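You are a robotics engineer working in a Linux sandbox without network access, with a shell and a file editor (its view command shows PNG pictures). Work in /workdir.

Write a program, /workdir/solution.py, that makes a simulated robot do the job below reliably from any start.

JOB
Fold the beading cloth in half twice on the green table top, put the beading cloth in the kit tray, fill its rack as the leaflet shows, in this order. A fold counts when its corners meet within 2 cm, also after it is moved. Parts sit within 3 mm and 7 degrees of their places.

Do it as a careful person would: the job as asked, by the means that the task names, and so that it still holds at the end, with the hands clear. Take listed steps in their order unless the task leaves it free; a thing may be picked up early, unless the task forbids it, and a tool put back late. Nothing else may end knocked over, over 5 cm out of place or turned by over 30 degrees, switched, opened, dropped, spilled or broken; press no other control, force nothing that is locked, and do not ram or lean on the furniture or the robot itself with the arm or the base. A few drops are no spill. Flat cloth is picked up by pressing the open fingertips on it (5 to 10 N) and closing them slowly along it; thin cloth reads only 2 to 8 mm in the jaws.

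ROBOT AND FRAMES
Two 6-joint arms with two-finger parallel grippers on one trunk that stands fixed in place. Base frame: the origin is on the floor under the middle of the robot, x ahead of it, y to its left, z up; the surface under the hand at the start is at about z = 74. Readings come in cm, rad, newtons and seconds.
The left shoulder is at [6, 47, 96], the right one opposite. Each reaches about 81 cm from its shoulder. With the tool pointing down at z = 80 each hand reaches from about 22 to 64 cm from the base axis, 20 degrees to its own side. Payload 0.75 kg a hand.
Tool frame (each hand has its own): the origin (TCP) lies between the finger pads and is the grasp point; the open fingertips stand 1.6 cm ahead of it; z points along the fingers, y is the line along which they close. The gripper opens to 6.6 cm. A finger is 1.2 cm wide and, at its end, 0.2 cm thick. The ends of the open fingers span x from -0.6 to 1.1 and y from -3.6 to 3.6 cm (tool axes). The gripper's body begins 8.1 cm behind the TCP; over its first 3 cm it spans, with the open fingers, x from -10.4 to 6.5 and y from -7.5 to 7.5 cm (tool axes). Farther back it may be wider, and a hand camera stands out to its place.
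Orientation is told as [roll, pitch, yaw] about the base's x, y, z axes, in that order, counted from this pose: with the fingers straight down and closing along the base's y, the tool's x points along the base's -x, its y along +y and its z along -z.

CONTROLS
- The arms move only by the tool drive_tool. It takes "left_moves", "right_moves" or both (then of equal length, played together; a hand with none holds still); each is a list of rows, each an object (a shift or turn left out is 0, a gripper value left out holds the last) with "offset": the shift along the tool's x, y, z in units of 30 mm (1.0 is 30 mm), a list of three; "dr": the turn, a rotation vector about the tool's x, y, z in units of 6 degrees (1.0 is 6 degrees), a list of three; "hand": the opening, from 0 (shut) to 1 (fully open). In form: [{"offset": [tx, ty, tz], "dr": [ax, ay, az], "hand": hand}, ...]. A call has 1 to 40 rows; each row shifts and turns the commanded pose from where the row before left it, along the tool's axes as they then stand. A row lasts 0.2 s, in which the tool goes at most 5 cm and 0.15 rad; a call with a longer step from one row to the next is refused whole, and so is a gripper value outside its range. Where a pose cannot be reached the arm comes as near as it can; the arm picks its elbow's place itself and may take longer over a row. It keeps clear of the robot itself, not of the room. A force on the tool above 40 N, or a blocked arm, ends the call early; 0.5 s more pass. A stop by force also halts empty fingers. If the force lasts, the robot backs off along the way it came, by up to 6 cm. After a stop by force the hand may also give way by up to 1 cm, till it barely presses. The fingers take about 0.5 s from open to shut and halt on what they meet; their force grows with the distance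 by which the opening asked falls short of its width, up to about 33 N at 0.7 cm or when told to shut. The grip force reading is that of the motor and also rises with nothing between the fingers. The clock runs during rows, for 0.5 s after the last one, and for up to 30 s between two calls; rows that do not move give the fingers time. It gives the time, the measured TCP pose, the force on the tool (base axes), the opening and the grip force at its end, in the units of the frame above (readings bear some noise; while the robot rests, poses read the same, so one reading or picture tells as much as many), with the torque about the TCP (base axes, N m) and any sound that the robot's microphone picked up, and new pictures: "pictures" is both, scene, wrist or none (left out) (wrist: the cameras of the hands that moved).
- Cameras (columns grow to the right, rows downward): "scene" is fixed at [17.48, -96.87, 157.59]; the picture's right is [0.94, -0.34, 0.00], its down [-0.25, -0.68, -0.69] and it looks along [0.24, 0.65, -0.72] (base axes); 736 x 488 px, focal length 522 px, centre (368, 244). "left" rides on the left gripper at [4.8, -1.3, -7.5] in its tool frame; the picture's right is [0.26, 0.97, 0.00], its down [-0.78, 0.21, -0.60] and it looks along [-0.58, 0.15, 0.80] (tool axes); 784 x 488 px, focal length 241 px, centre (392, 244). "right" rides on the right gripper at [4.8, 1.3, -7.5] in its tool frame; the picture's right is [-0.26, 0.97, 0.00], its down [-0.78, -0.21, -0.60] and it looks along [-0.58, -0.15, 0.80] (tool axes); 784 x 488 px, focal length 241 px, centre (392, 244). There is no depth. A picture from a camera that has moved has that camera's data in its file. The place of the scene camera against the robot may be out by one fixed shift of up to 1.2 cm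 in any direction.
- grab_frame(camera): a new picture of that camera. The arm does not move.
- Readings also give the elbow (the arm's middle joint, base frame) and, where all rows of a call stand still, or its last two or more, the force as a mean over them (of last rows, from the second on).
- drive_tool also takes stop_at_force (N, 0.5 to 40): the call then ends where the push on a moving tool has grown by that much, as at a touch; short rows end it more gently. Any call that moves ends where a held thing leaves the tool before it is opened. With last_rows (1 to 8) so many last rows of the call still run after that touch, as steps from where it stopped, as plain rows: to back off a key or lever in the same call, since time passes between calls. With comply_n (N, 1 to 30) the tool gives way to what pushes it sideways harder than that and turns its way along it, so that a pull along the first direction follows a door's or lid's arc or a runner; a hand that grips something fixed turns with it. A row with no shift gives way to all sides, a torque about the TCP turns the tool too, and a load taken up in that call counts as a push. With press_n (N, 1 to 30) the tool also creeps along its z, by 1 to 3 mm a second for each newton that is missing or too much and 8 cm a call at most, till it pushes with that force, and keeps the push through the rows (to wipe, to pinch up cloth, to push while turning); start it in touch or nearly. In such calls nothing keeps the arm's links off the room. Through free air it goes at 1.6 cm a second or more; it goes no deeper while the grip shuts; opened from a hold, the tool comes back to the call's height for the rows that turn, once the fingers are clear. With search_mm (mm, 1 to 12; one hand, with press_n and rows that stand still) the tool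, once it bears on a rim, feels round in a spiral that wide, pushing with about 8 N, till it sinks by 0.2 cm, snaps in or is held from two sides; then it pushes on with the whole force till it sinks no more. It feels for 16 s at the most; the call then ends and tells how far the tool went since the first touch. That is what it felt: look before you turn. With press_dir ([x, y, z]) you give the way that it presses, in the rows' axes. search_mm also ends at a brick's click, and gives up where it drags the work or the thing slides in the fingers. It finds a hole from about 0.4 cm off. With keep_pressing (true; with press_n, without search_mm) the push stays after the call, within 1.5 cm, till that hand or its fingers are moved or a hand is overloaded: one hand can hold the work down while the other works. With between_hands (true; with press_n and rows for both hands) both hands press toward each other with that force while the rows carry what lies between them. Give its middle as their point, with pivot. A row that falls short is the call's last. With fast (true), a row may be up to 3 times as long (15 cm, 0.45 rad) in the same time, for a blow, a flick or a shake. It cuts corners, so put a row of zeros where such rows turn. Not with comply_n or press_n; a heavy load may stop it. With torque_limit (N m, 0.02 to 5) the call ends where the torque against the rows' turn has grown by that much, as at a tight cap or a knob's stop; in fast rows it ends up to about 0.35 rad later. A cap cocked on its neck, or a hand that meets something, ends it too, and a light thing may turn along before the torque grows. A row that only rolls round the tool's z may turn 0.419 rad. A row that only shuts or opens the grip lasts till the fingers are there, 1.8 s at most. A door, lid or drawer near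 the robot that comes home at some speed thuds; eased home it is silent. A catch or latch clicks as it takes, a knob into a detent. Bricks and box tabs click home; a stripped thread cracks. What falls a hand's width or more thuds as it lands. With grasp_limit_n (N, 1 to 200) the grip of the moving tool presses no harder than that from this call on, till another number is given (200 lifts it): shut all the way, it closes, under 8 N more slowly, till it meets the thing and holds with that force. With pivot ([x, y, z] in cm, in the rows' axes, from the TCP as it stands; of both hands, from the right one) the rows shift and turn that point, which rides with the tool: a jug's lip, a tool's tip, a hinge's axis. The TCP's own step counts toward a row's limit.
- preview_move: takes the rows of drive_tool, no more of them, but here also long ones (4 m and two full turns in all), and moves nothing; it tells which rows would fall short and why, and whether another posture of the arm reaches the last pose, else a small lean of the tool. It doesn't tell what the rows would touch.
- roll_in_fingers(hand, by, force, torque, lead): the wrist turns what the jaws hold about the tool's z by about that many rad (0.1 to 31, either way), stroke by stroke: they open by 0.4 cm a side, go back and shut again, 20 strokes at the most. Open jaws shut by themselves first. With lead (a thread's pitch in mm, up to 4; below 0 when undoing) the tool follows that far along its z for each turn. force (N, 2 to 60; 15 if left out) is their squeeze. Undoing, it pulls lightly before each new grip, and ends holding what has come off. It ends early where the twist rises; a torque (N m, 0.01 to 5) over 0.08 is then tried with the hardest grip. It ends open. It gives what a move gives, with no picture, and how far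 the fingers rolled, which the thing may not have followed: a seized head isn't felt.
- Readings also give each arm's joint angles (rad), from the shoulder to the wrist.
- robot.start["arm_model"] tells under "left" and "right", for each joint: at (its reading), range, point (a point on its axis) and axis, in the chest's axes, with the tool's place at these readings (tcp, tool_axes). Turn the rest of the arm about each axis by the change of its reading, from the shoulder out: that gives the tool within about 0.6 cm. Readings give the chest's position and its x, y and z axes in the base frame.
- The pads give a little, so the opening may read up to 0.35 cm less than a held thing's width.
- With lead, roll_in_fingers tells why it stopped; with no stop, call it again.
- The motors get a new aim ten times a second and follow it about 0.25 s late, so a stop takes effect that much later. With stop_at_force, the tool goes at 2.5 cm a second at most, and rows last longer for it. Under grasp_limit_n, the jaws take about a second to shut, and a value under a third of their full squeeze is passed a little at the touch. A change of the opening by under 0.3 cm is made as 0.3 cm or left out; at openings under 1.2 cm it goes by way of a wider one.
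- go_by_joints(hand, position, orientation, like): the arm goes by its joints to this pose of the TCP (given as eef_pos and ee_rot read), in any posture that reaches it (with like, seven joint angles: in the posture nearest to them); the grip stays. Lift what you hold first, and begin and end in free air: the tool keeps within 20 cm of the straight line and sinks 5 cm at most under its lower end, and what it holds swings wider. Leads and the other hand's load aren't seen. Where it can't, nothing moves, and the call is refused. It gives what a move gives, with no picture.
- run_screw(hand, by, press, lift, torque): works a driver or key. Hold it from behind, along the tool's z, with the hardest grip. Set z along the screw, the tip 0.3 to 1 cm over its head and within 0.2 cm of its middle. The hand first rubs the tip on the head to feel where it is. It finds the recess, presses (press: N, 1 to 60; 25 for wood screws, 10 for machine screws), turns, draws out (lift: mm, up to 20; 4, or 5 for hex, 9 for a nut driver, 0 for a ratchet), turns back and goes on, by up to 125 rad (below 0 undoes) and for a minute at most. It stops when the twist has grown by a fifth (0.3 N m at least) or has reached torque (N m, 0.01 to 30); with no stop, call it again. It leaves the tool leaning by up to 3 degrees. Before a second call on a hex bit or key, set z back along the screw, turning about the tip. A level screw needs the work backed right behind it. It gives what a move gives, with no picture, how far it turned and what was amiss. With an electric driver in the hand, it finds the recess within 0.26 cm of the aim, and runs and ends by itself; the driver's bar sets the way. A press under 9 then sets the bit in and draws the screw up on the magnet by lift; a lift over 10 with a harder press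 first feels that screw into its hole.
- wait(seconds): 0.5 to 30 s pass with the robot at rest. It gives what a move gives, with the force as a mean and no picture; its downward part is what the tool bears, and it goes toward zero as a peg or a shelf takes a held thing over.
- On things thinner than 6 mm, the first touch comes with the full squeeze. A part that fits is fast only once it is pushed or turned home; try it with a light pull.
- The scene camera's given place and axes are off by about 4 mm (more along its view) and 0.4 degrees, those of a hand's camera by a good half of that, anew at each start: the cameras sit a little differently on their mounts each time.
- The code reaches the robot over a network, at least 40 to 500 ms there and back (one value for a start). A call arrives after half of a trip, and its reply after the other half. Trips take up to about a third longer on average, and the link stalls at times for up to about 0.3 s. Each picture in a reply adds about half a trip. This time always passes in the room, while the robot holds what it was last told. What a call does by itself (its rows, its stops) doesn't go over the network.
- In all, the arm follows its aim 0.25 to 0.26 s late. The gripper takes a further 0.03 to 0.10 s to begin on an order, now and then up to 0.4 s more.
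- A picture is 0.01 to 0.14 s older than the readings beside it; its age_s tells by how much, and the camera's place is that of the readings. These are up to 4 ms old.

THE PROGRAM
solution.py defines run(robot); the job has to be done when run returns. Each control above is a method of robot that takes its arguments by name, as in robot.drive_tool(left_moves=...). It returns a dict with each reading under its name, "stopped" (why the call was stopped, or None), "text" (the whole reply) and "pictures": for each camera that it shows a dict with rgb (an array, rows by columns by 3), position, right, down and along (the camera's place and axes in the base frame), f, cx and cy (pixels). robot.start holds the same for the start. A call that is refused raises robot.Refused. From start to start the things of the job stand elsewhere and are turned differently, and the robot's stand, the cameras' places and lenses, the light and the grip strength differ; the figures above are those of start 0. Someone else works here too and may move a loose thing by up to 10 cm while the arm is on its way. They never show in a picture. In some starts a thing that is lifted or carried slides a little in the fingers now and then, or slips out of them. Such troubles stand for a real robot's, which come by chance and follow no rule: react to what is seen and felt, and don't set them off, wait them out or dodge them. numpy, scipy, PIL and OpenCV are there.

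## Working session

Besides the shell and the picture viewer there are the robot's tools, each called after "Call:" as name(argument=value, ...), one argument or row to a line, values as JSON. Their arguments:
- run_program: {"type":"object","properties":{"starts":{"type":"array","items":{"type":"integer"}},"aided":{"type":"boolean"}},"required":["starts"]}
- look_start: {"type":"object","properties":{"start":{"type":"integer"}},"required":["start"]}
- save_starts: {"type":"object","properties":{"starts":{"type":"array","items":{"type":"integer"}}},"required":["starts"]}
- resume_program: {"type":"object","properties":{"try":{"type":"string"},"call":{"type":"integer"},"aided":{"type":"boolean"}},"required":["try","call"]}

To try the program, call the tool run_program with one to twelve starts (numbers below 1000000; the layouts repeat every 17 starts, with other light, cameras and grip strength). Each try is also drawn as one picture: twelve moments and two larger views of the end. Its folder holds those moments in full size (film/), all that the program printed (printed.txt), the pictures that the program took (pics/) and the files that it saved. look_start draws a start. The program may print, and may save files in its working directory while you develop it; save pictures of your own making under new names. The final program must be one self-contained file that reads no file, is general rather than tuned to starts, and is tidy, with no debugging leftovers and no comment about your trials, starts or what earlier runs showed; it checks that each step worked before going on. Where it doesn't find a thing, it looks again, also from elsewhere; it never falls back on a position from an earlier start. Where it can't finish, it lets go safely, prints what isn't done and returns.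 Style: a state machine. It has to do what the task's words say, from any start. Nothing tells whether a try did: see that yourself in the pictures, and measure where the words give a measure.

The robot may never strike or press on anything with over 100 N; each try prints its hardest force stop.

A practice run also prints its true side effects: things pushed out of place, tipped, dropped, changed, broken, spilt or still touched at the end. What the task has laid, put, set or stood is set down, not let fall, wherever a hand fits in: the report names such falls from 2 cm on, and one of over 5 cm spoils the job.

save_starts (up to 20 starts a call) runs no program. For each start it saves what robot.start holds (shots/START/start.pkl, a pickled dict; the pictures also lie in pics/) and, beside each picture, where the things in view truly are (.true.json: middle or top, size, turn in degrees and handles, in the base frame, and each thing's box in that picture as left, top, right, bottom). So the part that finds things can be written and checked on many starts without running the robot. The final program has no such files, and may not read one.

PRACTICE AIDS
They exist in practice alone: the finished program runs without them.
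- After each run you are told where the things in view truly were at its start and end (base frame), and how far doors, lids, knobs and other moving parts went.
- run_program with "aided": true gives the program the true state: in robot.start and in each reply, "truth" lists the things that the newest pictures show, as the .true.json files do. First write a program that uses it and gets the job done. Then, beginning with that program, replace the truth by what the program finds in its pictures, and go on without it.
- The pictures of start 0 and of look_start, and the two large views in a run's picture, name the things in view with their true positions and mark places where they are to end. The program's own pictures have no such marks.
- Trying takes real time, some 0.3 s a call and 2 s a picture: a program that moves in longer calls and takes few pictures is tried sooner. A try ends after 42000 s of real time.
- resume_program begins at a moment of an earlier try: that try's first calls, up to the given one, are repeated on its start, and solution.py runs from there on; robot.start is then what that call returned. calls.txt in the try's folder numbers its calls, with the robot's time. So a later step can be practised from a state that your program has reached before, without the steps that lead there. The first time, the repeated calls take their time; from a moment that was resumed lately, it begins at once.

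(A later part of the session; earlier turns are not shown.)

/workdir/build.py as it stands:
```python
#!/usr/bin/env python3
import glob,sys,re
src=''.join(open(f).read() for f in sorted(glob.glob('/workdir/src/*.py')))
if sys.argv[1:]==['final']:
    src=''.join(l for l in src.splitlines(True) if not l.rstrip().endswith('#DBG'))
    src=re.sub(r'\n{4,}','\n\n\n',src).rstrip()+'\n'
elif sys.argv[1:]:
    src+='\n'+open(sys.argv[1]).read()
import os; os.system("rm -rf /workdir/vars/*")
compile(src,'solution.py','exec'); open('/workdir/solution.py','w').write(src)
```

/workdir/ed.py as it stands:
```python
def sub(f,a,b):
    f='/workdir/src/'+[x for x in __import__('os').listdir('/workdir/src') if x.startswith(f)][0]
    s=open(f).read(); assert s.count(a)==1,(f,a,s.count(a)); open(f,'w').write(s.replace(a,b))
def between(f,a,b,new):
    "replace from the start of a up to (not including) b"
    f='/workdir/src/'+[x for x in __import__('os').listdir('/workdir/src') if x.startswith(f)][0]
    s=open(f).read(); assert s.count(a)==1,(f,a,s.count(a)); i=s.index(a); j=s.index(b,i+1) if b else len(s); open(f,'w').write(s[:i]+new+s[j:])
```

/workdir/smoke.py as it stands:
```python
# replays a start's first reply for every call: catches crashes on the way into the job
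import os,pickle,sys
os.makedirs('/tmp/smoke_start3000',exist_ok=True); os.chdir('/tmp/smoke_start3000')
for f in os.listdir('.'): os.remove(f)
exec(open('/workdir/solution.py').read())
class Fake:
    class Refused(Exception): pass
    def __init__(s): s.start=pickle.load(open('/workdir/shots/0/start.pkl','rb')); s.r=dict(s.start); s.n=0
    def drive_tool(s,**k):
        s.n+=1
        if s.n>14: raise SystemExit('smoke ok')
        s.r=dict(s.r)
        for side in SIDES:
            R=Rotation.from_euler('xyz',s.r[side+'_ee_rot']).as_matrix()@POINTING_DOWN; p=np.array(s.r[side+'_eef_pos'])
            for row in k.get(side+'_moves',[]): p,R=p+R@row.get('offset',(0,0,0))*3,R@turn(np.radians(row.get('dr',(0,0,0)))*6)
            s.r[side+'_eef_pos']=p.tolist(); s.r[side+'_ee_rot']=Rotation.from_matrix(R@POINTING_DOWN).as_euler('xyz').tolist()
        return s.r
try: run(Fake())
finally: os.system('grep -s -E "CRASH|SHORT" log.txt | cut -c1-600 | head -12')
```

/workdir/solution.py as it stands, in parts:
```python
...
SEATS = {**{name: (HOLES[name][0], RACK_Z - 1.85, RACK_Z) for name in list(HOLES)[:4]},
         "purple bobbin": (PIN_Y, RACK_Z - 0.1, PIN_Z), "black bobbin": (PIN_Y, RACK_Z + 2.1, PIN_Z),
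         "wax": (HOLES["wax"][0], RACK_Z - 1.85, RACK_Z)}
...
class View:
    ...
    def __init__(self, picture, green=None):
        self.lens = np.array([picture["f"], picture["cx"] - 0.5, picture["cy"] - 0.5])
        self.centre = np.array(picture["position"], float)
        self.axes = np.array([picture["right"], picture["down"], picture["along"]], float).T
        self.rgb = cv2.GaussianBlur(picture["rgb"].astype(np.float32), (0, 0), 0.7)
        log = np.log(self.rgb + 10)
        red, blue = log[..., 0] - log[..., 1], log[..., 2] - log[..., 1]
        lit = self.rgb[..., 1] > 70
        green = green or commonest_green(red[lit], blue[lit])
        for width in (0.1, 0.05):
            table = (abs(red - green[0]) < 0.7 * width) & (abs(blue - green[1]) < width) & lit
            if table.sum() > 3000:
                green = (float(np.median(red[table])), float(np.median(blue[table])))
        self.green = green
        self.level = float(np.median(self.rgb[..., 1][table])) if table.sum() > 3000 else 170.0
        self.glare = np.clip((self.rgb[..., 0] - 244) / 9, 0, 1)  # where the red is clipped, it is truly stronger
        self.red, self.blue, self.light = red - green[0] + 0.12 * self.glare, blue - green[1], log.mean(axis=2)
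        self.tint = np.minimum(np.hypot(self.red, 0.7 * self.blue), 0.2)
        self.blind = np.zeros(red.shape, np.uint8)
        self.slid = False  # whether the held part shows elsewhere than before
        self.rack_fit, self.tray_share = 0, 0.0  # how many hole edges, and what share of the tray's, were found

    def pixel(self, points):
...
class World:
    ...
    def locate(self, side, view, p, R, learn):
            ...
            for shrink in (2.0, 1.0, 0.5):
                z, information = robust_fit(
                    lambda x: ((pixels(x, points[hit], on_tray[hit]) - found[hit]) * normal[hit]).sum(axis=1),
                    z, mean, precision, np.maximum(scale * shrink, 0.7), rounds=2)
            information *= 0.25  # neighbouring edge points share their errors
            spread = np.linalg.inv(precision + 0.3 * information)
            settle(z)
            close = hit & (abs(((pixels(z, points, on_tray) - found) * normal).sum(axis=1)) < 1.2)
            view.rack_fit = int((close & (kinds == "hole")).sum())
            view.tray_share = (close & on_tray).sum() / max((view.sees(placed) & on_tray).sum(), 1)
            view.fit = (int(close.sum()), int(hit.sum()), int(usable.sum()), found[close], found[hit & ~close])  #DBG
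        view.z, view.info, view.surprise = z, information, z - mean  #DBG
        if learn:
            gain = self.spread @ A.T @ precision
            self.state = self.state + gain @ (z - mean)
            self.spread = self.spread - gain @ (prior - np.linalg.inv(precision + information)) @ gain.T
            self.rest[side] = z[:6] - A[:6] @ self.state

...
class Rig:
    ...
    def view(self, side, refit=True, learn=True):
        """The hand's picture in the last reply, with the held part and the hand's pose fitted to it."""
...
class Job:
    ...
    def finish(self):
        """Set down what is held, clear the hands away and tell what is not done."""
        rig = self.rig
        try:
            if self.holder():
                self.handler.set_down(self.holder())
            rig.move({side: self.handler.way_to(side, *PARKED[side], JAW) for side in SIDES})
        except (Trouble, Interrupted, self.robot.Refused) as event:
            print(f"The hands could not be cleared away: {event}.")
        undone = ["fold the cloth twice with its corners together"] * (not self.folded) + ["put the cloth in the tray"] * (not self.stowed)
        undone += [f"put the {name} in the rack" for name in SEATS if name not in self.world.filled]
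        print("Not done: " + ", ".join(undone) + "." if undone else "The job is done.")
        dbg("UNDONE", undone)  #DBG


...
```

```bash
cd /workdir; cat src/f_parts.py
```

```text
# -------------------------------------------------------------------- parts

class Part:
    """A round part: a stack of cylinders (from, to, radius, look) along an axis from its foot."""

    def __init__(self, name, foot, axis=UP):
        self.name, self.foot, self.axis = name, np.array(foot, float), unit(axis)
        self.height, self.sections = SHAPES[name]
        self.radius = max(section[2] for section in self.sections)
        self.range, self.score = np.inf, 0.0  # from how far it was seen, and how well

    def at(self, height):
        return self.foot + self.axis * height

    @property
    def middle(self):
        return self.at(self.height / 2)

    @property
    def upright(self):
        return self.axis[2] > 0.9

    def moved(self, shift, rotation=np.eye(3), about=0.0):
        """The part shifted, and turned about the point at this height of its axis."""
        axis = rotation @ self.axis
        return Part(self.name, self.at(about) + shift - axis * about, axis)

    def into(self, p, R):
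        return Part(self.name, R.T @ (self.foot - p), R.T @ self.axis)

    def out_of(self, p, R):
        return Part(self.name, p + R @ self.foot, R @ self.axis)

    def depth_of(self, points):
        """How deep points lie in the part; below zero they are outside."""
        z = (points - self.foot) @ self.axis
        r = norm(points - self.foot - z[..., None] * self.axis)
        return np.max([np.minimum(radius - r, np.minimum(z - low, high - z)) for low, high, radius, _ in self.sections], axis=0)

    def outlines(self, view, margin=0.0):
        """Each section's look and its outline in the picture, the farthest first."""
        ring = circle(np.zeros(3), 1.0, self.axis, 20)[0]
        for low, high, radius, look in sorted(self.sections, key=lambda s: -norm(self.at((s[0] + s[1]) / 2) - view.centre)):
            rims = np.vstack([self.at(z) + ring * (radius + margin) for z in (low - margin, high + margin)])
            yield look, cv2.convexHull(view.pixel(rims).clip(-2000, 2000).astype(np.float32))[:, 0]

    def cover(self, view, margin):
        """Mask the part in a picture."""
        if (self.middle - view.centre) @ view.axes[:, 2] > self.height / 2 + 1:
            for _, outline in self.outlines(view, margin):
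                cv2.fillConvexPoly(view.blind, np.round(outline).astype(np.int32), 1)

    def match(self, view):
        """The area in cm2 by which the picture's colours speak for the part, and its area in sight."""
        outlines = list(self.outlines(view))
        corners = np.vstack([outline for _, outline in outlines])
        low = np.floor(corners.min(axis=0)).astype(int)
        size = np.ceil(corners.max(axis=0)).astype(int) - low + 1
        if size.max() > 400:
            return 0.0, 0.0
        labels = np.zeros(size[::-1], np.uint8)
        for k, (_, outline) in enumerate(outlines):
            cv2.fillConvexPoly(labels, np.round((outline - low) * 16).astype(np.int32), k + 1, shift=4)
        votes = count = 0.0
        for k, (look, _) in enumerate(outlines):
            uv = np.argwhere(labels == k + 1)[:, ::-1] + low
            u, v = uv[view.open_at(uv)].T
            votes, count = votes + view.looks[look][v, u].sum(), count + len(u)
        cell = ((self.middle - view.centre) @ view.axes[:, 2] / view.lens[0]) ** 2
        return votes * cell, count * cell

    def matched(self, view, shifts, axes=(), about=0.0):
        """The part moved along shifts, and turned about axes, to where its colours agree best."""
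        part, best = self, self.match(view)[0]
        for size in (0.8, 0.4, 0.2, 0.1):
            steps = [(s * size * np.asarray(d), np.eye(3)) for d in shifts for s in (1, -1)]
            steps += [(np.zeros(3), turn(s * size * 0.3 * np.asarray(a))) for a in axes for s in (1, -1)]
            for _ in range(4):
                rated = [(other.match(view)[0], other) for other in (part.moved(*step, about) for step in steps)]
                score, other = max(rated, key=lambda pair: pair[0])
                if score <= best:
                    break
                part, best = other, score
        return part

    def spill(self, view, look):
        """The share of the part's close surroundings that has this look too."""
        outline = cv2.convexHull(np.vstack([outline for _, outline in self.outlines(view, 0.8)]))[:, 0]
        uv = np.linspace(outline, np.roll(outline, 1, axis=0), 4, endpoint=False).reshape(-1, 2)
        weight = np.tile(norm(outline - np.roll(outline, 1, axis=0)), 4) * view.open_at(uv)
        return float((sample(view.looks[look], uv) > 0) @ weight / (weight.sum() + 1.0))

    def wrong_way(self, view):
        """How little the upper end of a lying part looks like its top.

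        A tube's cap is smoother than its beads and the needle case has a brass ring;
        the wax is alike at both ends, so the one that faces the robot is taken.
        """
        aside = unit(np.cross(self.axis, view.centre - self.foot)) * self.radius
        arc = np.array([turn(self.axis * angle) @ aside for angle in np.linspace(-2.2, -0.94, 9)])

        def bands(image, low, high, count):
            return sample(image, view.pixel(self.at(np.linspace(low, high, count)[:, None, None]) + arc))

        if self.name.endswith("tube"):
            return np.median(bands(view.light, 5.48, 6.1, 5).std(axis=0))
        if self.name == "needle case":
            return -np.ptp(np.median(bands(view.light - view.blue, 4.2, 5.3, 12), axis=1))
        return self.axis[0]

    def edges(self, eye):
        """Points and tangents of the edges that show from a camera's place."""
        level = (eye - self.foot) @ self.axis
        aside = eye - self.at(level)
        found = []
        for low, high, radius, _ in self.sections:
            for z, faces_eye in ((low, level < low), (high, level > high)):
                points, tangents = circle(self.at(z), radius, self.axis, 40)
                front = (points - self.at(z)) @ aside > radius ** 2
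                found.append((points[front != faces_eye], tangents[front != faces_eye]))
            if norm(aside) > 1.2 * radius:
                for angle in np.array([1, -1]) * np.arccos(radius / norm(aside)):
                    rim = turn(self.axis * angle) @ unit(aside) * radius
                    found.append(segment(self.at(low) + rim, self.at(high) + rim, int(2.5 * (high - low)) + 1))
        points, tangents = (np.vstack(column) for column in zip(*found))
        rays = points[:, None] + unit(eye - points)[:, None] * np.arange(0.1, 7, 0.15)[:, None]
        shown = self.depth_of(rays).max(axis=1) < 0.02
        return points[shown], tangents[shown]

    def trace(self, view):
        """The share of the topmost section's edges that a picture shows just where they are due."""
        points, tangents = self.edges(view.centre)
        top = ((points - self.foot) @ self.axis > self.sections[-1][0] - 0.01) & view.sees(points)
        if top.sum() < 3:
            return 0.0
        offset, strength = scan(view.rgb, *view.edge_normals(points[top], tangents[top]), 3)
        return float(((abs(offset) < 1.2) & (strength > 0.04 * view.level)).mean())

    def slid(self, view, about):
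        """Where a held part's edges show best after it has slid and turned between the pads."""
        shifts = np.stack(np.meshgrid(np.arange(-0.6, 0.61, 0.06), 0.0, np.arange(-0.8, 1.6, 0.1)), axis=-1).reshape(-1, 3)
        rated = []
        for angle in np.radians(np.arange(-22, 22.1, 1.0)):
            part = self.moved(np.zeros(3), turn(LEFT * angle), about)
            points, tangents = part.edges(view.centre)
            normal, uv = view.edge_normals(points, tangents)[1], view.pixel(points + shifts[:, None])
            step = norm(sample(view.rgb, uv + 1.3 * normal) - sample(view.rgb, uv - 1.3 * normal)) / view.level
            seen = view.open_at(uv)
            score = (np.minimum(step, 0.16) * seen).sum(axis=1) / (seen.sum(axis=1) + 15)
            rated.append((score.max() - 0.02 * abs(angle), part.moved(shifts[score.argmax()])))
        return max(rated, key=lambda pair: pair[0])[1]

    def fitted(self, view, spread, frame=np.eye(3), about=0.0, reaches=(5, 3, 2)):
        """The part laid on its edges in a picture, and the share of them that were found.

        spread tells how far it may shift along, and turn about, the axes of frame.
        """
        x, share = np.zeros(6), 0.0
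        precision = np.diag(np.array(spread, float) ** -2.0)
        pivot = self.at(about)

        def part(e):
            return self.moved(frame @ e[:3], turn(frame @ e[3:]), about)

        def misfit(e):
            return ((view.pixel(pivot + frame @ e[:3] + arms @ turn(frame @ e[3:]).T) - found) * normal).sum(axis=1)

        for reach in reaches:
            points, tangents = part(x).edges(view.centre)
            seen = view.sees(points)
            if seen.sum() < 8:
                return self, 0.0
            uv, normal = view.edge_normals(points[seen], tangents[seen])
            offset, strength = scan(view.rgb, uv, normal, reach)
            hit = strength > 0.04 * view.level
            arms = ((points[seen] - pivot - frame @ x[:3]) @ turn(frame @ x[3:]))[hit]
            found, normal = (uv + normal * offset[:, None])[hit], normal[hit]
            if hit.sum() < 8:
                return self, 0.0
            x, _ = robust_fit(misfit, x, np.zeros(6), precision, max(reach / 3, 0.8), rounds=3)
            share = (abs(misfit(x)) < 1.2).sum() / seen.sum()
            view.fit = (0, 0, 0, found[abs(misfit(x)) < 1.2], found[abs(misfit(x)) >= 1.2])  #DBG
            view.pairs = (found, normal, points[seen][hit])  #DBG
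        return part(x), share


def patches(name, view, world):
    """(section, pixel) for each patch on the table that looks like one of a part's opaque sections."""
    sections = [section for section in SHAPES[name][1] if not section[3].endswith("beads")]
    by_top = cv2.dilate((view.looks[sections[-1][3]] > 0).astype(np.uint8), np.ones((15, 15), np.uint8))
    for section in sections:
        mask = by_top * (view.looks[section[3]] > 0) * (view.blind == 0)
        _, _, stats, centres = cv2.connectedComponentsWithStats(cv2.morphologyEx(mask, cv2.MORPH_OPEN, np.ones((3, 3), np.uint8)))
        for pixels, uv in zip(stats[1:, cv2.CC_STAT_AREA], centres[1:]):
            spot = view.on_plane(uv, TABLE_Z + 2.0)
            area = pixels * ((spot - view.centre) @ view.axes[:, 2] / view.lens[0]) ** 2
            if 0.4 < area < 60 and norm(spot - view.centre) < 55 and world.on_table(spot, -6.0):
                yield section, uv


def rest_poses(name, section, view, world, uv):
    """How a part may stand, and how it may lie, if this section of it shows at a pixel."""
    model = Part(name, np.zeros(3))
    low, high = section[:2]
    floor = float(world.floor(view.on_plane(uv, TABLE_Z + model.height / 2)))
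    standing = Part(name, at_height(view.on_plane(uv, floor + 0.3 * low + 0.7 * high), floor))
    spot = view.on_plane(uv, floor + model.radius)
    lying = [Part(name, spot - toward(a) * (low + high) / 2, toward(a)) for a in np.radians(np.arange(0, 360, 20))]
    return [standing] + sorted(lying, key=lambda part: -part.match(view)[0])[:2]


def settled_on_edges(part, view):
    """A resting part fitted to a picture, and the share of its edges that were found."""
    spread = (0.4, 0.4, 0.07, 0.002, 0.002, 0.002 if part.upright else 0.1)
    return part.fitted(view, spread, about=part.height / 2)


def is_at(part, view):
    """Whether a picture shows a resting part where it is thought to be."""
    seen, share = settled_on_edges(part.matched(view, (AHEAD, LEFT)), view)
    dbg("     is_at", seen.middle - part.middle, "%.2f %.1f/%.1f" % (share, *seen.match(view)))  #DBG
    return share > 0.2 and seen.match(view)[0] > 0 and norm(seen.middle - part.middle) < 1.0


def in_the_jaws(part, view):
    """A held part fitted to a picture in the tool frame; it may have slid or turned between the pads."""
    pads = float((PAD - part.foot) @ part.axis)
    fits = [guess.fitted(view, (0.1, 0.03, 0.1, 0.006, 0.015, 0.006), about=pads, reaches=(3, 2))
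            for guess in (part, part.slid(view, pads))]
    best, share = fits[int(fits[1][1] > fits[0][1] + 0.03)]
    if share < 0.4:
        return part
    best.score = best.trace(view)
    dbg("     held", best.foot, np.degrees(best.axis[:2]), "%.2f %.2f" % (fits[0][1], fits[1][1]))  #DBG
    return best


def find_parts(view, world, names):
    """The loose parts of these names that a picture shows, each with a score up to 2."""
    candidates = []
    for name in names:
        for section, uv in patches(name, view, world):
            for guess in rest_poses(name, section, view, world, uv):
                part = guess.matched(view, (AHEAD, LEFT), () if guess.upright else (UP,), guess.height / 2)
                ways = [part]
                if not part.upright and not name.endswith("bobbin"):
                    ways.append(Part(name, part.at(part.height), -part.axis))
                part, share = min((settled_on_edges(way, view) for way in ways), key=lambda fit: fit[0].wrong_way(view))
                votes, in_sight = part.match(view)
                part.range = float(norm(part.middle - view.centre))
                likeness = share + votes / max(in_sight, 1.0) - 2 * part.spill(view, section[3])
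                # From afar a standing part looks much like a lying one, and is the likelier.
                part.score = likeness - (0.0 if part.upright else 0.2 + 0.03 * max(part.range - 22, 0.0))
                part.why = "%.2f %.1f/%.1f %.2f" % (share, votes, in_sight, part.spill(view, section[3]))  #DBG
                whole = view.sees(part.edges(view.centre)[0]).mean() > 0.6
                plain = part.score > 0.7 or likeness > 1.1 and not world.in_tray(part.middle, 1.5)
                if whole and plain and world.on_table(part.middle, 0.8):
                    candidates.append(part)
    view.candidates = candidates  #DBG
    found, seated = {}, [world.seat(name) for name in world.filled]
    for part in sorted(candidates, key=lambda part: -part.score):
        rays = view.centre + np.linspace(0.5, 1.5, 80)[:, None] * (part.middle - view.centre)
        if part.name not in found and all(other.depth_of(rays).max() < 0 for other in (*found.values(), *seated)):
            found[part.name] = part
    return found
```

```bash
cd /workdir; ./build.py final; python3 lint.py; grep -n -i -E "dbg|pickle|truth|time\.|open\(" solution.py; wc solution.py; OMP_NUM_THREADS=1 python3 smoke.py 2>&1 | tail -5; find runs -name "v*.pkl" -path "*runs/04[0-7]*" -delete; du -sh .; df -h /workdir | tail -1
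```

```text
unused ['rack_fit']
long [1934]
 1940 12469 99783 solution.py
Stopping: the step 'find tray' keeps failing.
Not done: fold the cloth twice with its corners together, put the cloth in the tray, put the red tube in the rack, put the green tube in the rack, put the blue tube in the rack, put the needle case in the rack, put the purple bobbin in the rack, put the black bobbin in the rack, put the wax in the rack.
9.4G	.
/dev/vda        252G   12G   71G  14% /
```

```bash
cd /workdir; PYTHONPATH=. python3 - <<'E'
from ed import *
sub('b','''        self.rack_fit, self.tray_share = 0, 0.0  # how many hole edges, and what share of the tray's, were found
''','''        self.tray_share = 0.0  # what share of the tray's edges were found
        self.rack_fit = 0  #DBG
''')
sub('c','''            view.rack_fit = int((close & (kinds == "hole")).sum())
''','''            view.rack_fit = int((close & (kinds == "hole")).sum())  #DBG
''')
sub('i','''        undone = ["fold the cloth twice with its corners together"] * (not self.folded) + ["put the cloth in the tray"] * (not self.stowed)
        undone += [f"put the {name} in the rack" for name in SEATS if name not in self.world.filled]
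''','''        steps = {"fold the cloth twice with its corners together": self.folded, "put the cloth in the tray": self.stowed,
                 **{f"put the {name} in the rack": name in self.world.filled for name in SEATS}}
        undone = [step for step, done in steps.items() if not done]
''')
E
./build.py final; python3 lint.py; OMP_NUM_THREADS=1 python3 smoke.py 2>&1 | tail -3; head -16 solution.py; tail -22 solution.py
```

```text
unused []
long []
Stopping: the step 'find tray' keeps failing.
Not done: fold the cloth twice with its corners together, put the cloth in the tray, put the red tube in the rack, put the green tube in the rack, put the blue tube in the rack, put the needle case in the rack, put the purple bobbin in the rack, put the black bobbin in the rack, put the wax in the rack.
"""Fold the beading cloth twice, lay it in the kit tray and fill the tray's rack.

The arms' readings are several degrees off, so each hand calibrates itself on
the edges of the table and the tray, and every grasp and insertion is guided
by the hand's own camera.  Lengths are in cm and in the base frame.
"""
from collections import Counter
from enum import Enum, auto
from functools import cached_property

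import cv2
import numpy as np
from scipy.spatial.transform import Rotation

# ---------------------------------------------------------------- the robot

            rig.untangle(side)
        if not self.world.tray_found:
            return State.FIND_TRAY if self.world.table_found else State.CALIBRATE
        return State.NEXT_PART if self.stowed else State.INSPECT_CLOTH

    def finish(self):
        """Set down what is held, clear the hands away and tell what is not done."""
        rig = self.rig
        try:
            if self.holder():
                self.handler.set_down(self.holder())
            rig.move({side: self.handler.way_to(side, *PARKED[side], JAW) for side in SIDES})
        except (Trouble, Interrupted, self.robot.Refused) as event:
            print(f"The hands could not be cleared away: {event}.")
        steps = {"fold the cloth twice with its corners together": self.folded, "put the cloth in the tray": self.stowed,
                 **{f"put the {name} in the rack": name in self.world.filled for name in SEATS}}
        undone = [step for step, done in steps.items() if not done]
        print("Not done: " + ", ".join(undone) + "." if undone else "The job is done.")


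def run(robot):
    Job(robot).run()
```

Call:
run_program(
  starts=[9010,9011,9012,9013,9014,9015,9016,9017,9018,9019,9020,9021],
  aided=false,
)

```text
start 9010: the program ran to its end; ended at 534 s after 237 calls; force stops 0; side effects: none; picture: runs/052_start9010/film.png
truly, at the start (base frame, cm): beading cloth middle [44.0, -3.5, 74.1], its own corners [[25.8, 11.6, 74.1], [28.9, -20.6, 74.1], [61.1, -18.0, 74.1], [58.0, 14.2, 74.1]], 100% lying open; green table top top [54.5, -2.0, 74.0], turned -90.0 degrees; kit tray top [50.0, -35.5, 74.5], turned -90.0 degrees; sample tube middle [43.9, 29.5, 77.2], turned -24.0 degrees; sample tube middle [60.3, 28.6, 77.2], turned 61.0 degrees; sample tube middle [33.1, 22.4, 77.2], turned 148.0 degrees; needle case middle [43.4, 19.3, 77.2], turned -96.0 degrees; thread bobbin middle [27.0, 18.9, 75.1], turned 99.0 degrees; thread bobbin middle [48.9, 23.3, 75.1], turned 152.0 degrees; beeswax cake middle [55.8, 21.7, 75.7], turned -166.0 degrees; kit tray middle [46.0, -35.5, 77.5], turned -90.0 degrees
truly, at the end (base frame, cm): beading cloth middle [48.2, -35.5, 75.0], its own corners [[39.1, -28.4, 74.7], [40.0, -28.5, 74.9], [40.0, -29.2, 75.3], [39.7, -28.7, 74.6]], 27% lying open; green table top top [54.5, -2.0, 74.0], turned -90.0 degrees; kit tray top [50.1, -35.6, 74.5], turned -89.0 degrees; sample tube middle [33.5, -25.8, 77.8], turned -24.0 degrees; sample tube middle [33.5, -29.7, 77.8], turned 48.0 degrees; sample tube middle [33.6, -33.6, 77.8], turned 162.0 degrees; needle case middle [33.6, -37.3, 77.8], turned -97.0 degrees; thread bobbin middle [33.6, -41.0, 77.5], turned 127.0 degrees; thread bobbin middle [33.7, -41.0, 79.7], turned 148.0 degrees; beeswax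 cake middle [33.6, -45.3, 76.3], turned -163.0 degrees; kit tray middle [46.1, -35.6, 77.5], turned -89.0 degrees; leaflet middle [74.0, -37.3, 87.3], turned -91.0 degrees
The job is done.

start 9011: the program ran to its end; ended at 480 s after 237 calls; force stops 0; side effects: none; picture: runs/052_start9011/film.png
truly, at the start (base frame, cm): beading cloth middle [43.1, -0.8, 74.1], its own corners [[25.3, 14.8, 74.1], [27.6, -17.5, 74.1], [59.9, -15.7, 74.1], [57.5, 16.5, 74.1]], 100% lying open; green table top top [54.5, -2.0, 74.0], turned -90.0 degrees; kit tray top [50.0, -35.5, 74.5], turned -90.0 degrees; sample tube middle [45.4, 28.0, 77.2], turned -21.0 degrees; sample tube middle [46.6, 37.7, 77.2], turned -137.0 degrees; sample tube middle [60.1, 34.9, 77.2], turned 57.0 degrees; needle case middle [29.8, 27.4, 77.2], turned -75.0 degrees; thread bobbin middle [39.8, 34.6, 75.1], turned -140.0 degrees; thread bobbin middle [30.2, 40.5, 75.1], turned 169.0 degrees; beeswax cake middle [35.4, 22.7, 75.7], turned -44.0 degrees; kit tray middle [46.0, -35.5, 77.5], turned -90.0 degrees
truly, at the end (base frame, cm): beading cloth middle [48.9, -36.3, 75.0], its own corners [[41.0, -28.3, 74.8], [41.3, -28.6, 74.9], [41.1, -29.1, 75.1], [41.3, -28.7, 74.6]], 27% lying open; kit tray top [50.0, -35.5, 74.5], turned -90.0 degrees; sample tube middle [33.5, -25.5, 77.8], turned -21.0 degrees; sample tube middle [33.5, -29.5, 77.8], turned -153.0 degrees; sample tube middle [33.5, -33.2, 77.8], turned 43.0 degrees; needle case middle [33.5, -36.9, 77.8], turned -61.0 degrees; thread bobbin middle [33.6, -40.7, 77.5], turned -154.0 degrees; thread bobbin middle [33.5, -40.8, 79.7], turned 154.0 degrees; beeswax cake middle [33.5, -45.1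, 76.3], turned -29.0 degrees; kit tray middle [46.0, -35.5, 77.5], turned -90.0 degrees; leaflet middle [74.1, -39.2, 87.3], turned -89.0 degrees
The job is done.

start 9012: the program ran to its end; ended at 538 s after 250 calls; force stops 0; side effects: none; picture: runs/052_start9012/film.png
truly, at the start (base frame, cm): beading cloth middle [38.9, 1.9, 74.1], its own corners [[21.8, 18.2, 74.1], [22.9, -14.2, 74.1], [55.2, -13.7, 74.1], [54.1, 18.6, 74.1]], 100% lying open; green table top top [49.5, 3.0, 74.0], turned -90.0 degrees; kit tray top [45.0, -30.5, 74.5], turned -90.0 degrees; sample tube middle [32.9, 26.0, 77.2], turned 72.0 degrees; sample tube middle [52.4, 30.8, 77.2], turned -77.0 degrees; sample tube middle [32.3, 40.4, 77.2], turned -54.0 degrees; needle case middle [37.2, 35.8, 77.2], turned -64.0 degrees; thread bobbin middle [37.5, 29.0, 75.1], turned 85.0 degrees; thread bobbin middle [44.9, 41.6, 75.1], turned 65.0 degrees; beeswax cake middle [36.6, 55.4, 75.7], turned 62.0 degrees; kit tray middle [41.0, -30.5, 77.5], turned -90.0 degrees; leaflet middle [69.4, -31.2, 87.3], turned -91.0 degrees
truly, at the end (base frame, cm): beading cloth middle [43.6, -30.6, 75.0], its own corners [[35.4, -22.7, 74.8], [35.7, -22.8, 74.9], [36.2, -23.3, 75.1], [36.0, -23.4, 74.6]], 27% lying open; green table top top [49.5, 3.0, 74.0], turned -90.0 degrees; kit tray top [45.1, -30.4, 74.5], turned -90.0 degrees; sample tube middle [28.6, -20.3, 77.8], turned 88.0 degrees; sample tube middle [28.6, -24.2, 77.8], turned -92.0 degrees; sample tube middle [28.6, -28.1, 77.8], turned -67.0 degrees; needle case middle [28.6, -31.8, 77.8], turned -79.0 degrees; thread bobbin middle [28.6, -35.5, 77.5], turned 90.0 degrees; thread bobbin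 middle [28.5, -35.5, 79.7], turned 34.0 degrees; beeswax cake middle [28.5, -39.8, 76.3], turned 17.0 degrees; kit tray middle [41.1, -30.4, 77.5], turned -90.0 degrees; leaflet middle [69.4, -31.2, 87.3], turned -91.0 degrees
The job is done.

start 9013: the program ran to its end; ended at 497 s after 245 calls; force stops 0; side effects: none; picture: runs/052_start9013/film.png
truly, at the start (base frame, cm): beading cloth middle [45.4, -3.2, 74.1], its own corners [[26.7, 11.4, 74.1], [30.9, -20.7, 74.1], [63.0, -17.2, 74.1], [58.8, 14.9, 74.1]], 100% lying open; green table top top [54.5, -2.0, 74.0], turned -90.0 degrees; kit tray top [50.0, -35.5, 74.5], turned -90.0 degrees; sample tube middle [42.2, 32.1, 77.2], turned 40.0 degrees; sample tube middle [35.0, 19.2, 77.2], turned -174.0 degrees; sample tube middle [40.8, 19.1, 77.2], turned 44.0 degrees; needle case middle [33.6, 35.0, 77.2], turned -117.0 degrees; thread bobbin middle [35.0, 44.6, 75.1], turned 138.0 degrees; beeswax cake middle [30.6, 26.5, 75.7], turned -24.0 degrees; kit tray middle [46.0, -35.5, 77.5], turned -90.0 degrees
truly, at the end (base frame, cm): beading cloth middle [49.0, -35.1, 75.0], its own corners [[40.6, -27.4, 74.8], [40.8, -27.7, 74.9], [40.7, -28.5, 75.2], [41.0, -27.8, 74.6]], 27% lying open; green table top top [54.5, -2.0, 74.0], turned -90.0 degrees; kit tray top [50.1, -35.5, 74.5], turned -90.0 degrees; sample tube middle [33.6, -25.6, 77.8], turned 24.0 degrees; sample tube middle [33.6, -29.5, 77.8], turned -160.0 degrees; sample tube middle [33.6, -33.4, 77.8], turned 58.0 degrees; needle case middle [33.7, -37.0, 77.8], turned -119.0 degrees; thread bobbin middle [33.7, -40.8, 77.5], turned 108.0 degrees; thread bobbin middle [33.7, -40.8, 79.7], turned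 -97.0 degrees; beeswax cake middle [33.6, -45.1, 76.3], turned -9.0 degrees; kit tray middle [46.1, -35.5, 77.5], turned -90.0 degrees
The job is done.

start 9014: the program ran to its end; ended at 494 s after 245 calls; force stops 0; side effects: none; picture: runs/052_start9014/film.png
truly, at the start (base frame, cm): beading cloth middle [44.9, -0.8, 74.1], its own corners [[27.8, 15.5, 74.1], [28.8, -16.8, 74.1], [61.1, -16.4, 74.1], [60.1, 15.9, 74.1]], 100% lying open; green table top top [54.5, -2.0, 74.0], turned -90.0 degrees; kit tray top [50.0, -35.5, 74.5], turned -90.0 degrees; sample tube middle [32.6, 49.4, 77.2], turned -91.0 degrees; sample tube middle [34.0, 26.2, 77.2], turned 34.0 degrees; sample tube middle [37.0, 38.4, 77.2], turned -169.0 degrees; needle case middle [47.4, 19.1, 77.2], turned -80.0 degrees; thread bobbin middle [37.8, 47.8, 75.1], turned -40.0 degrees; thread bobbin middle [43.0, 23.6, 75.1], turned -31.0 degrees; beeswax cake middle [56.9, 22.9, 75.7], turned -15.0 degrees; kit tray middle [46.0, -35.5, 77.5], turned -90.0 degrees
truly, at the end (base frame, cm): beading cloth middle [49.2, -35.3, 75.0], its own corners [[40.9, -27.9, 74.8], [41.0, -28.0, 74.9], [41.0, -28.4, 75.1], [41.3, -28.3, 74.6]], 27% lying open; green table top top [54.5, -2.0, 74.0], turned -90.0 degrees; kit tray top [50.1, -35.5, 74.5], turned -90.0 degrees; sample tube middle [33.6, -25.5, 77.8], turned -120.0 degrees; sample tube middle [33.6, -29.5, 77.8], turned 36.0 degrees; sample tube middle [33.5, -33.4, 77.8], turned 179.0 degrees; needle case middle [33.5, -37.1, 77.8], turned -79.0 degrees; thread bobbin middle [33.6, -40.9, 77.5], turned -86.0 degrees; thread bobbin middle [33.6, -40.8, 79.7], turned -31.0 degrees; beeswax cake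 middle [33.6, -45.2, 76.3], turned -14.0 degrees; kit tray middle [46.1, -35.5, 77.5], turned -90.0 degrees
The job is done.

start 9015: the program ran to its end; ended at 505 s after 241 calls; force stops 0; side effects: none; picture: runs/052_start9015/film.png
truly, at the start (base frame, cm): beading cloth middle [44.7, -4.2, 74.1], its own corners [[28.2, 12.7, 74.1], [28.1, -19.7, 74.1], [60.4, -20.3, 74.1], [60.5, 11.9, 74.1]], 100% lying open; green table top top [54.5, -2.0, 74.0], turned -90.0 degrees; kit tray top [50.0, -35.5, 74.5], turned -90.0 degrees; sample tube middle [61.6, 25.1, 77.2], turned -39.0 degrees; sample tube middle [36.2, 20.5, 77.2], turned -32.0 degrees; sample tube middle [34.7, 45.3, 77.2], turned -157.0 degrees; needle case middle [44.9, 35.3, 77.2], turned -100.0 degrees; thread bobbin middle [27.2, 17.8, 75.1], turned -12.0 degrees; thread bobbin middle [55.8, 37.7, 75.1], turned -144.0 degrees; beeswax cake middle [32.0, 28.9, 75.7], turned 170.0 degrees; kit tray middle [46.0, -35.5, 77.5], turned -90.0 degrees
truly, at the end (base frame, cm): beading cloth middle [48.5, -35.1, 75.0], its own corners [[40.3, -27.4, 74.8], [40.4, -28.0, 75.0], [40.3, -28.7, 75.1], [40.7, -27.7, 74.6]], 27% lying open; green table top top [54.5, -2.0, 74.0], turned -90.0 degrees; kit tray top [49.9, -35.6, 74.5], turned -89.0 degrees; sample tube middle [33.4, -25.7, 77.8], turned -54.0 degrees; sample tube middle [33.3, -29.7, 77.8], turned -18.0 degrees; sample tube middle [33.5, -33.6, 77.8], turned 174.0 degrees; needle case middle [33.5, -37.3, 77.8], turned -114.0 degrees; thread bobbin middle [33.5, -41.1, 77.5], turned 19.0 degrees; thread bobbin middle [33.5, -41.0, 79.7], turned -158.0 degrees; beeswax cake middle [33.5, -45.3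, 76.3], turned 170.0 degrees; kit tray middle [45.9, -35.6, 77.5], turned -89.0 degrees; leaflet middle [74.2, -27.9, 87.3], turned -90.0 degrees
The job is done.

start 9016: the program ran to its end; ended at 548 s after 249 calls; force stops 0; side effects: none; picture: runs/052_start9016/film.png
truly, at the start (base frame, cm): beading cloth middle [49.6, 0.8, 74.1], its own corners [[32.3, 16.8, 74.1], [33.8, -15.5, 74.1], [66.1, -14.5, 74.1], [64.5, 17.7, 74.1]], 100% lying open; green table top top [59.5, 3.0, 74.0], turned -90.0 degrees; kit tray top [55.0, -30.5, 74.5], turned -90.0 degrees; sample tube middle [60.6, 35.7, 77.2], turned -172.0 degrees; sample tube middle [32.8, 32.9, 77.2], turned -83.0 degrees; sample tube middle [41.4, 51.8, 77.2], turned -52.0 degrees; needle case middle [38.1, 35.2, 77.2], turned -90.0 degrees; thread bobbin middle [56.8, 44.3, 75.1], turned 25.0 degrees; thread bobbin middle [52.5, 27.3, 75.1], turned -8.0 degrees; beeswax cake middle [34.6, 40.2, 75.7], turned -114.0 degrees; kit tray middle [51.0, -30.5, 77.5], turned -90.0 degrees
truly, at the end (base frame, cm): beading cloth middle [54.0, -30.3, 75.0], its own corners [[46.5, -22.0, 74.8], [46.6, -22.3, 74.9], [46.4, -22.9, 75.0], [46.8, -22.6, 74.6]], 27% lying open; green table top top [59.5, 3.0, 74.0], turned -90.0 degrees; kit tray top [55.1, -30.6, 74.5], turned -90.0 degrees; sample tube middle [38.6, -20.6, 77.8], turned 173.0 degrees; sample tube middle [38.5, -24.6, 77.8], turned -83.0 degrees; sample tube middle [38.7, -28.5, 77.8], turned -81.0 degrees; needle case middle [38.6, -32.2, 77.8], turned -103.0 degrees; thread bobbin middle [38.6, -36.0, 77.5], turned -5.0 degrees; thread bobbin middle [38.7, -35.8, 79.7], turned -9.0 degrees; beeswax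 cake middle [38.7, -40.2, 76.3], turned -126.0 degrees; kit tray middle [51.1, -30.6, 77.5], turned -90.0 degrees
The job is done.

start 9017: the program ran to its end; ended at 507 s after 245 calls; force stops 0; side effects: none; picture: runs/052_start9017/film.png
truly, at the start (base frame, cm): beading cloth middle [46.6, -0.1, 74.1], its own corners [[28.6, 15.4, 74.1], [31.2, -16.9, 74.1], [63.5, -14.9, 74.1], [60.9, 17.3, 74.1]], 100% lying open; green table top top [54.5, -2.0, 74.0], turned -90.0 degrees; kit tray top [50.0, -35.5, 74.5], turned -90.0 degrees; sample tube middle [40.7, 50.4, 77.2], turned -14.0 degrees; sample tube middle [37.3, 21.2, 77.2], turned -54.0 degrees; sample tube middle [32.3, 37.8, 77.2], turned -124.0 degrees; needle case middle [42.7, 29.5, 77.2], turned -59.0 degrees; thread bobbin middle [55.3, 24.5, 75.1], turned -157.0 degrees; thread bobbin middle [45.2, 18.4, 75.1], turned -110.0 degrees; beeswax cake middle [29.3, 24.5, 75.7], turned 165.0 degrees; kit tray middle [46.0, -35.5, 77.5], turned -90.0 degrees
truly, at the end (base frame, cm): beading cloth middle [49.1, -36.5, 75.0], its own corners [[40.8, -28.7, 74.8], [41.0, -29.0, 74.9], [41.1, -29.5, 75.1], [41.2, -29.3, 74.6]], 27% lying open; green table top top [54.5, -2.0, 74.0], turned -90.0 degrees; kit tray top [50.0, -35.6, 74.5], turned -90.0 degrees; sample tube middle [33.5, -25.5, 77.8], turned -44.0 degrees; sample tube middle [33.5, -29.5, 77.8], turned -38.0 degrees; sample tube middle [33.5, -33.4, 77.8], turned -137.0 degrees; needle case middle [33.6, -37.1, 77.8], turned -59.0 degrees; thread bobbin middle [33.5, -40.9, 77.5], turned -157.0 degrees; thread bobbin middle [33.6, -40.9, 79.7], turned -110.0 degrees; beeswax cake middle [33.5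, -45.2, 76.3], turned -179.0 degrees; kit tray middle [46.0, -35.6, 77.5], turned -90.0 degrees
The job is done.

start 9018: the program ran to its end; ended at 589 s after 277 calls; force stops 0; side effects: none; picture: runs/052_start9018/film.png
truly, at the start (base frame, cm): beading cloth middle [44.5, -3.1, 74.1], its own corners [[25.3, 10.8, 74.1], [30.6, -21.1, 74.1], [62.6, -16.4, 74.1], [57.2, 15.5, 74.1]], 100% lying open; green table top top [54.5, -2.0, 74.0], turned -90.0 degrees; kit tray top [50.0, -35.5, 74.5], turned -90.0 degrees; sample tube middle [35.0, 50.1, 77.2], turned 29.0 degrees; sample tube middle [27.0, 29.7, 77.2], turned 101.0 degrees; sample tube middle [38.7, 22.6, 77.2], turned -30.0 degrees; needle case middle [44.3, 35.8, 77.2], turned -113.0 degrees; thread bobbin middle [44.5, 44.1, 75.1], turned -5.0 degrees; thread bobbin middle [32.0, 31.2, 75.1], turned 139.0 degrees; beeswax cake middle [37.8, 35.9, 75.7], turned -123.0 degrees; kit tray middle [46.0, -35.5, 77.5], turned -90.0 degrees
truly, at the end (base frame, cm): beading cloth middle [49.1, -35.4, 75.0], its own corners [[41.0, -27.5, 74.8], [41.4, -27.7, 74.9], [41.3, -28.2, 75.2], [41.4, -28.1, 74.6]], 26% lying open; green table top top [54.5, -2.0, 74.0], turned -90.0 degrees; kit tray top [50.0, -35.5, 74.5], turned -90.0 degrees; sample tube middle [33.5, -25.5, 77.8], turned -1.0 degrees; sample tube middle [33.4, -29.4, 77.8], turned 116.0 degrees; sample tube middle [33.5, -33.4, 77.8], turned -29.0 degrees; needle case middle [33.5, -37.0, 77.8], turned -129.0 degrees; thread bobbin middle [33.4, -40.7, 77.5], turned -35.0 degrees; thread bobbin middle [33.5, -40.8, 79.7], turned 139.0 degrees; beeswax cake middle [33.5, -45.0, 76.3], turned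 -137.0 degrees; kit tray middle [46.0, -35.5, 77.5], turned -90.0 degrees; leaflet middle [73.9, -37.5, 87.3], turned -92.0 degrees
The job is done.

start 9019: the program ran to its end; ended at 529 s after 254 calls; force stops 0; side effects: none; picture: runs/052_start9019/film.png
truly, at the start (base frame, cm): beading cloth middle [45.6, -4.1, 74.1], its own corners [[28.5, 12.1, 74.1], [29.6, -20.2, 74.1], [61.9, -19.6, 74.1], [60.8, 12.6, 74.1]], 100% lying open; green table top top [54.5, -2.0, 74.0], turned -90.0 degrees; kit tray top [50.0, -35.5, 74.5], turned -90.0 degrees; sample tube middle [45.8, 21.4, 77.2], turned 45.0 degrees; sample tube middle [60.5, 28.2, 77.2], turned -156.0 degrees; sample tube middle [44.8, 40.4, 77.2], turned -116.0 degrees; needle case middle [44.6, 35.2, 77.2], turned -120.0 degrees; thread bobbin middle [51.8, 51.7, 75.1], turned 119.0 degrees; thread bobbin middle [43.1, 28.7, 75.1], turned -154.0 degrees; beeswax cake middle [31.9, 41.1, 75.7], turned 45.0 degrees; kit tray middle [46.0, -35.5, 77.5], turned -90.0 degrees
truly, at the end (base frame, cm): beading cloth middle [48.5, -36.3, 75.0], its own corners [[40.0, -29.1, 74.8], [39.9, -29.1, 74.9], [39.8, -29.7, 75.1], [40.5, -29.7, 74.6]], 27% lying open; green table top top [54.5, -2.0, 74.0], turned -90.0 degrees; kit tray top [50.0, -35.5, 74.5], turned -90.0 degrees; sample tube middle [33.5, -25.6, 77.8], turned 45.0 degrees; sample tube middle [33.4, -29.5, 77.8], turned -168.0 degrees; sample tube middle [33.6, -33.3, 77.8], turned -131.0 degrees; needle case middle [33.6, -37.0, 77.8], turned -136.0 degrees; thread bobbin middle [33.5, -40.8, 77.5], turned 90.0 degrees; thread bobbin middle [33.6, -40.8, 79.7], turned -147.0 degrees; beeswax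 cake middle [33.6, -45.1, 76.3], turned 30.0 degrees; kit tray middle [46.0, -35.5, 77.5], turned -90.0 degrees
The job is done.

start 9020: the program ran to its end; ended at 646 s after 274 calls; force stops 0; side effects: none; picture: runs/052_start9020/film.png
truly, at the start (base frame, cm): beading cloth middle [51.6, 9.9, 74.1], its own corners [[33.6, 25.4, 74.1], [36.2, -6.9, 74.1], [68.5, -4.9, 74.1], [65.9, 27.3, 74.1]], 100% lying open; green table top top [59.5, 8.0, 74.0], turned -90.0 degrees; kit tray top [55.0, -25.5, 74.5], turned -90.0 degrees; sample tube middle [44.2, 35.5, 77.2], turned 123.0 degrees; sample tube middle [41.8, 28.5, 77.2], turned 164.0 degrees; sample tube middle [56.7, 31.7, 77.2], turned -134.0 degrees; needle case middle [33.1, 35.3, 77.2], turned -56.0 degrees; thread bobbin middle [35.2, 27.9, 75.1], turned 140.0 degrees; thread bobbin middle [59.7, 55.6, 75.1], turned 47.0 degrees; beeswax cake middle [36.7, 45.4, 75.7], turned -88.0 degrees; kit tray middle [51.0, -25.5, 77.5], turned -90.0 degrees
truly, at the end (base frame, cm): beading cloth middle [54.0, -26.1, 75.0], its own corners [[46.0, -18.4, 74.7], [45.5, -19.2, 74.9], [45.4, -19.8, 75.3], [46.5, -18.5, 74.6]], 27% lying open; green table top top [59.5, 8.0, 74.0], turned -90.0 degrees; kit tray top [55.0, -25.6, 74.5], turned -90.0 degrees; sample tube middle [38.5, -15.5, 77.8], turned 109.0 degrees; sample tube middle [38.5, -19.6, 77.8], turned 163.0 degrees; sample tube middle [38.5, -23.4, 77.8], turned -144.0 degrees; needle case middle [38.5, -27.1, 77.8], turned -53.0 degrees; thread bobbin middle [38.6, -30.8, 77.5], turned 148.0 degrees; thread bobbin middle [38.4, -30.8, 79.7], turned 3.0 degrees; beeswax cake middle [38.5, -35.1, 76.3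], turned -124.0 degrees; kit tray middle [51.0, -25.6, 77.5], turned -90.0 degrees
The job is done.

start 9021: the program ran to its end; ended at 610 s after 279 calls; force stops 0; side effects: none; picture: runs/052_start9021/film.png
truly, at the start (base frame, cm): beading cloth middle [49.6, 0.0, 74.1], its own corners [[32.2, 16.0, 74.1], [33.8, -16.3, 74.1], [66.1, -15.3, 74.1], [64.5, 16.9, 74.1]], 100% lying open; green table top top [59.5, -2.0, 74.0], turned -90.0 degrees; kit tray top [55.0, -35.5, 74.5], turned -90.0 degrees; sample tube middle [58.2, 32.4, 77.2], turned -90.0 degrees; sample tube middle [47.4, 26.0, 77.2], turned 60.0 degrees; sample tube middle [41.1, 42.5, 77.2], turned -151.0 degrees; needle case middle [42.4, 28.0, 77.2], turned -74.0 degrees; thread bobbin middle [36.5, 36.3, 75.1], turned 29.0 degrees; thread bobbin middle [63.4, 44.1, 75.1], turned 97.0 degrees; beeswax cake middle [38.1, 26.0, 75.7], turned -96.0 degrees; kit tray middle [51.0, -35.5, 77.5], turned -90.0 degrees
truly, at the end (base frame, cm): beading cloth middle [52.2, -36.0, 75.0], its own corners [[44.4, -27.7, 74.8], [44.8, -28.1, 74.9], [44.7, -28.5, 75.1], [44.8, -28.5, 74.6]], 27% lying open; green table top top [59.5, -2.0, 74.0], turned -90.0 degrees; kit tray top [53.7, -36.4, 74.5], turned -93.0 degrees; sample tube middle [37.8, -25.4, 77.8], turned -108.0 degrees; sample tube middle [37.7, -29.3, 77.8], turned 56.0 degrees; sample tube middle [37.4, -33.3, 77.8], turned 177.0 degrees; needle case middle [37.2, -36.9, 77.9], turned -57.0 degrees; thread bobbin middle [36.9, -40.6, 77.5], turned 8.0 degrees; thread bobbin middle [36.9, -40.6, 79.7], turned 124.0 degrees; beeswax cake middle [36.8, -44.9, 76.3], turned -95.0 degrees; kit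 tray middle [49.7, -36.2, 77.5], turned -93.0 degrees
The job is done.
```

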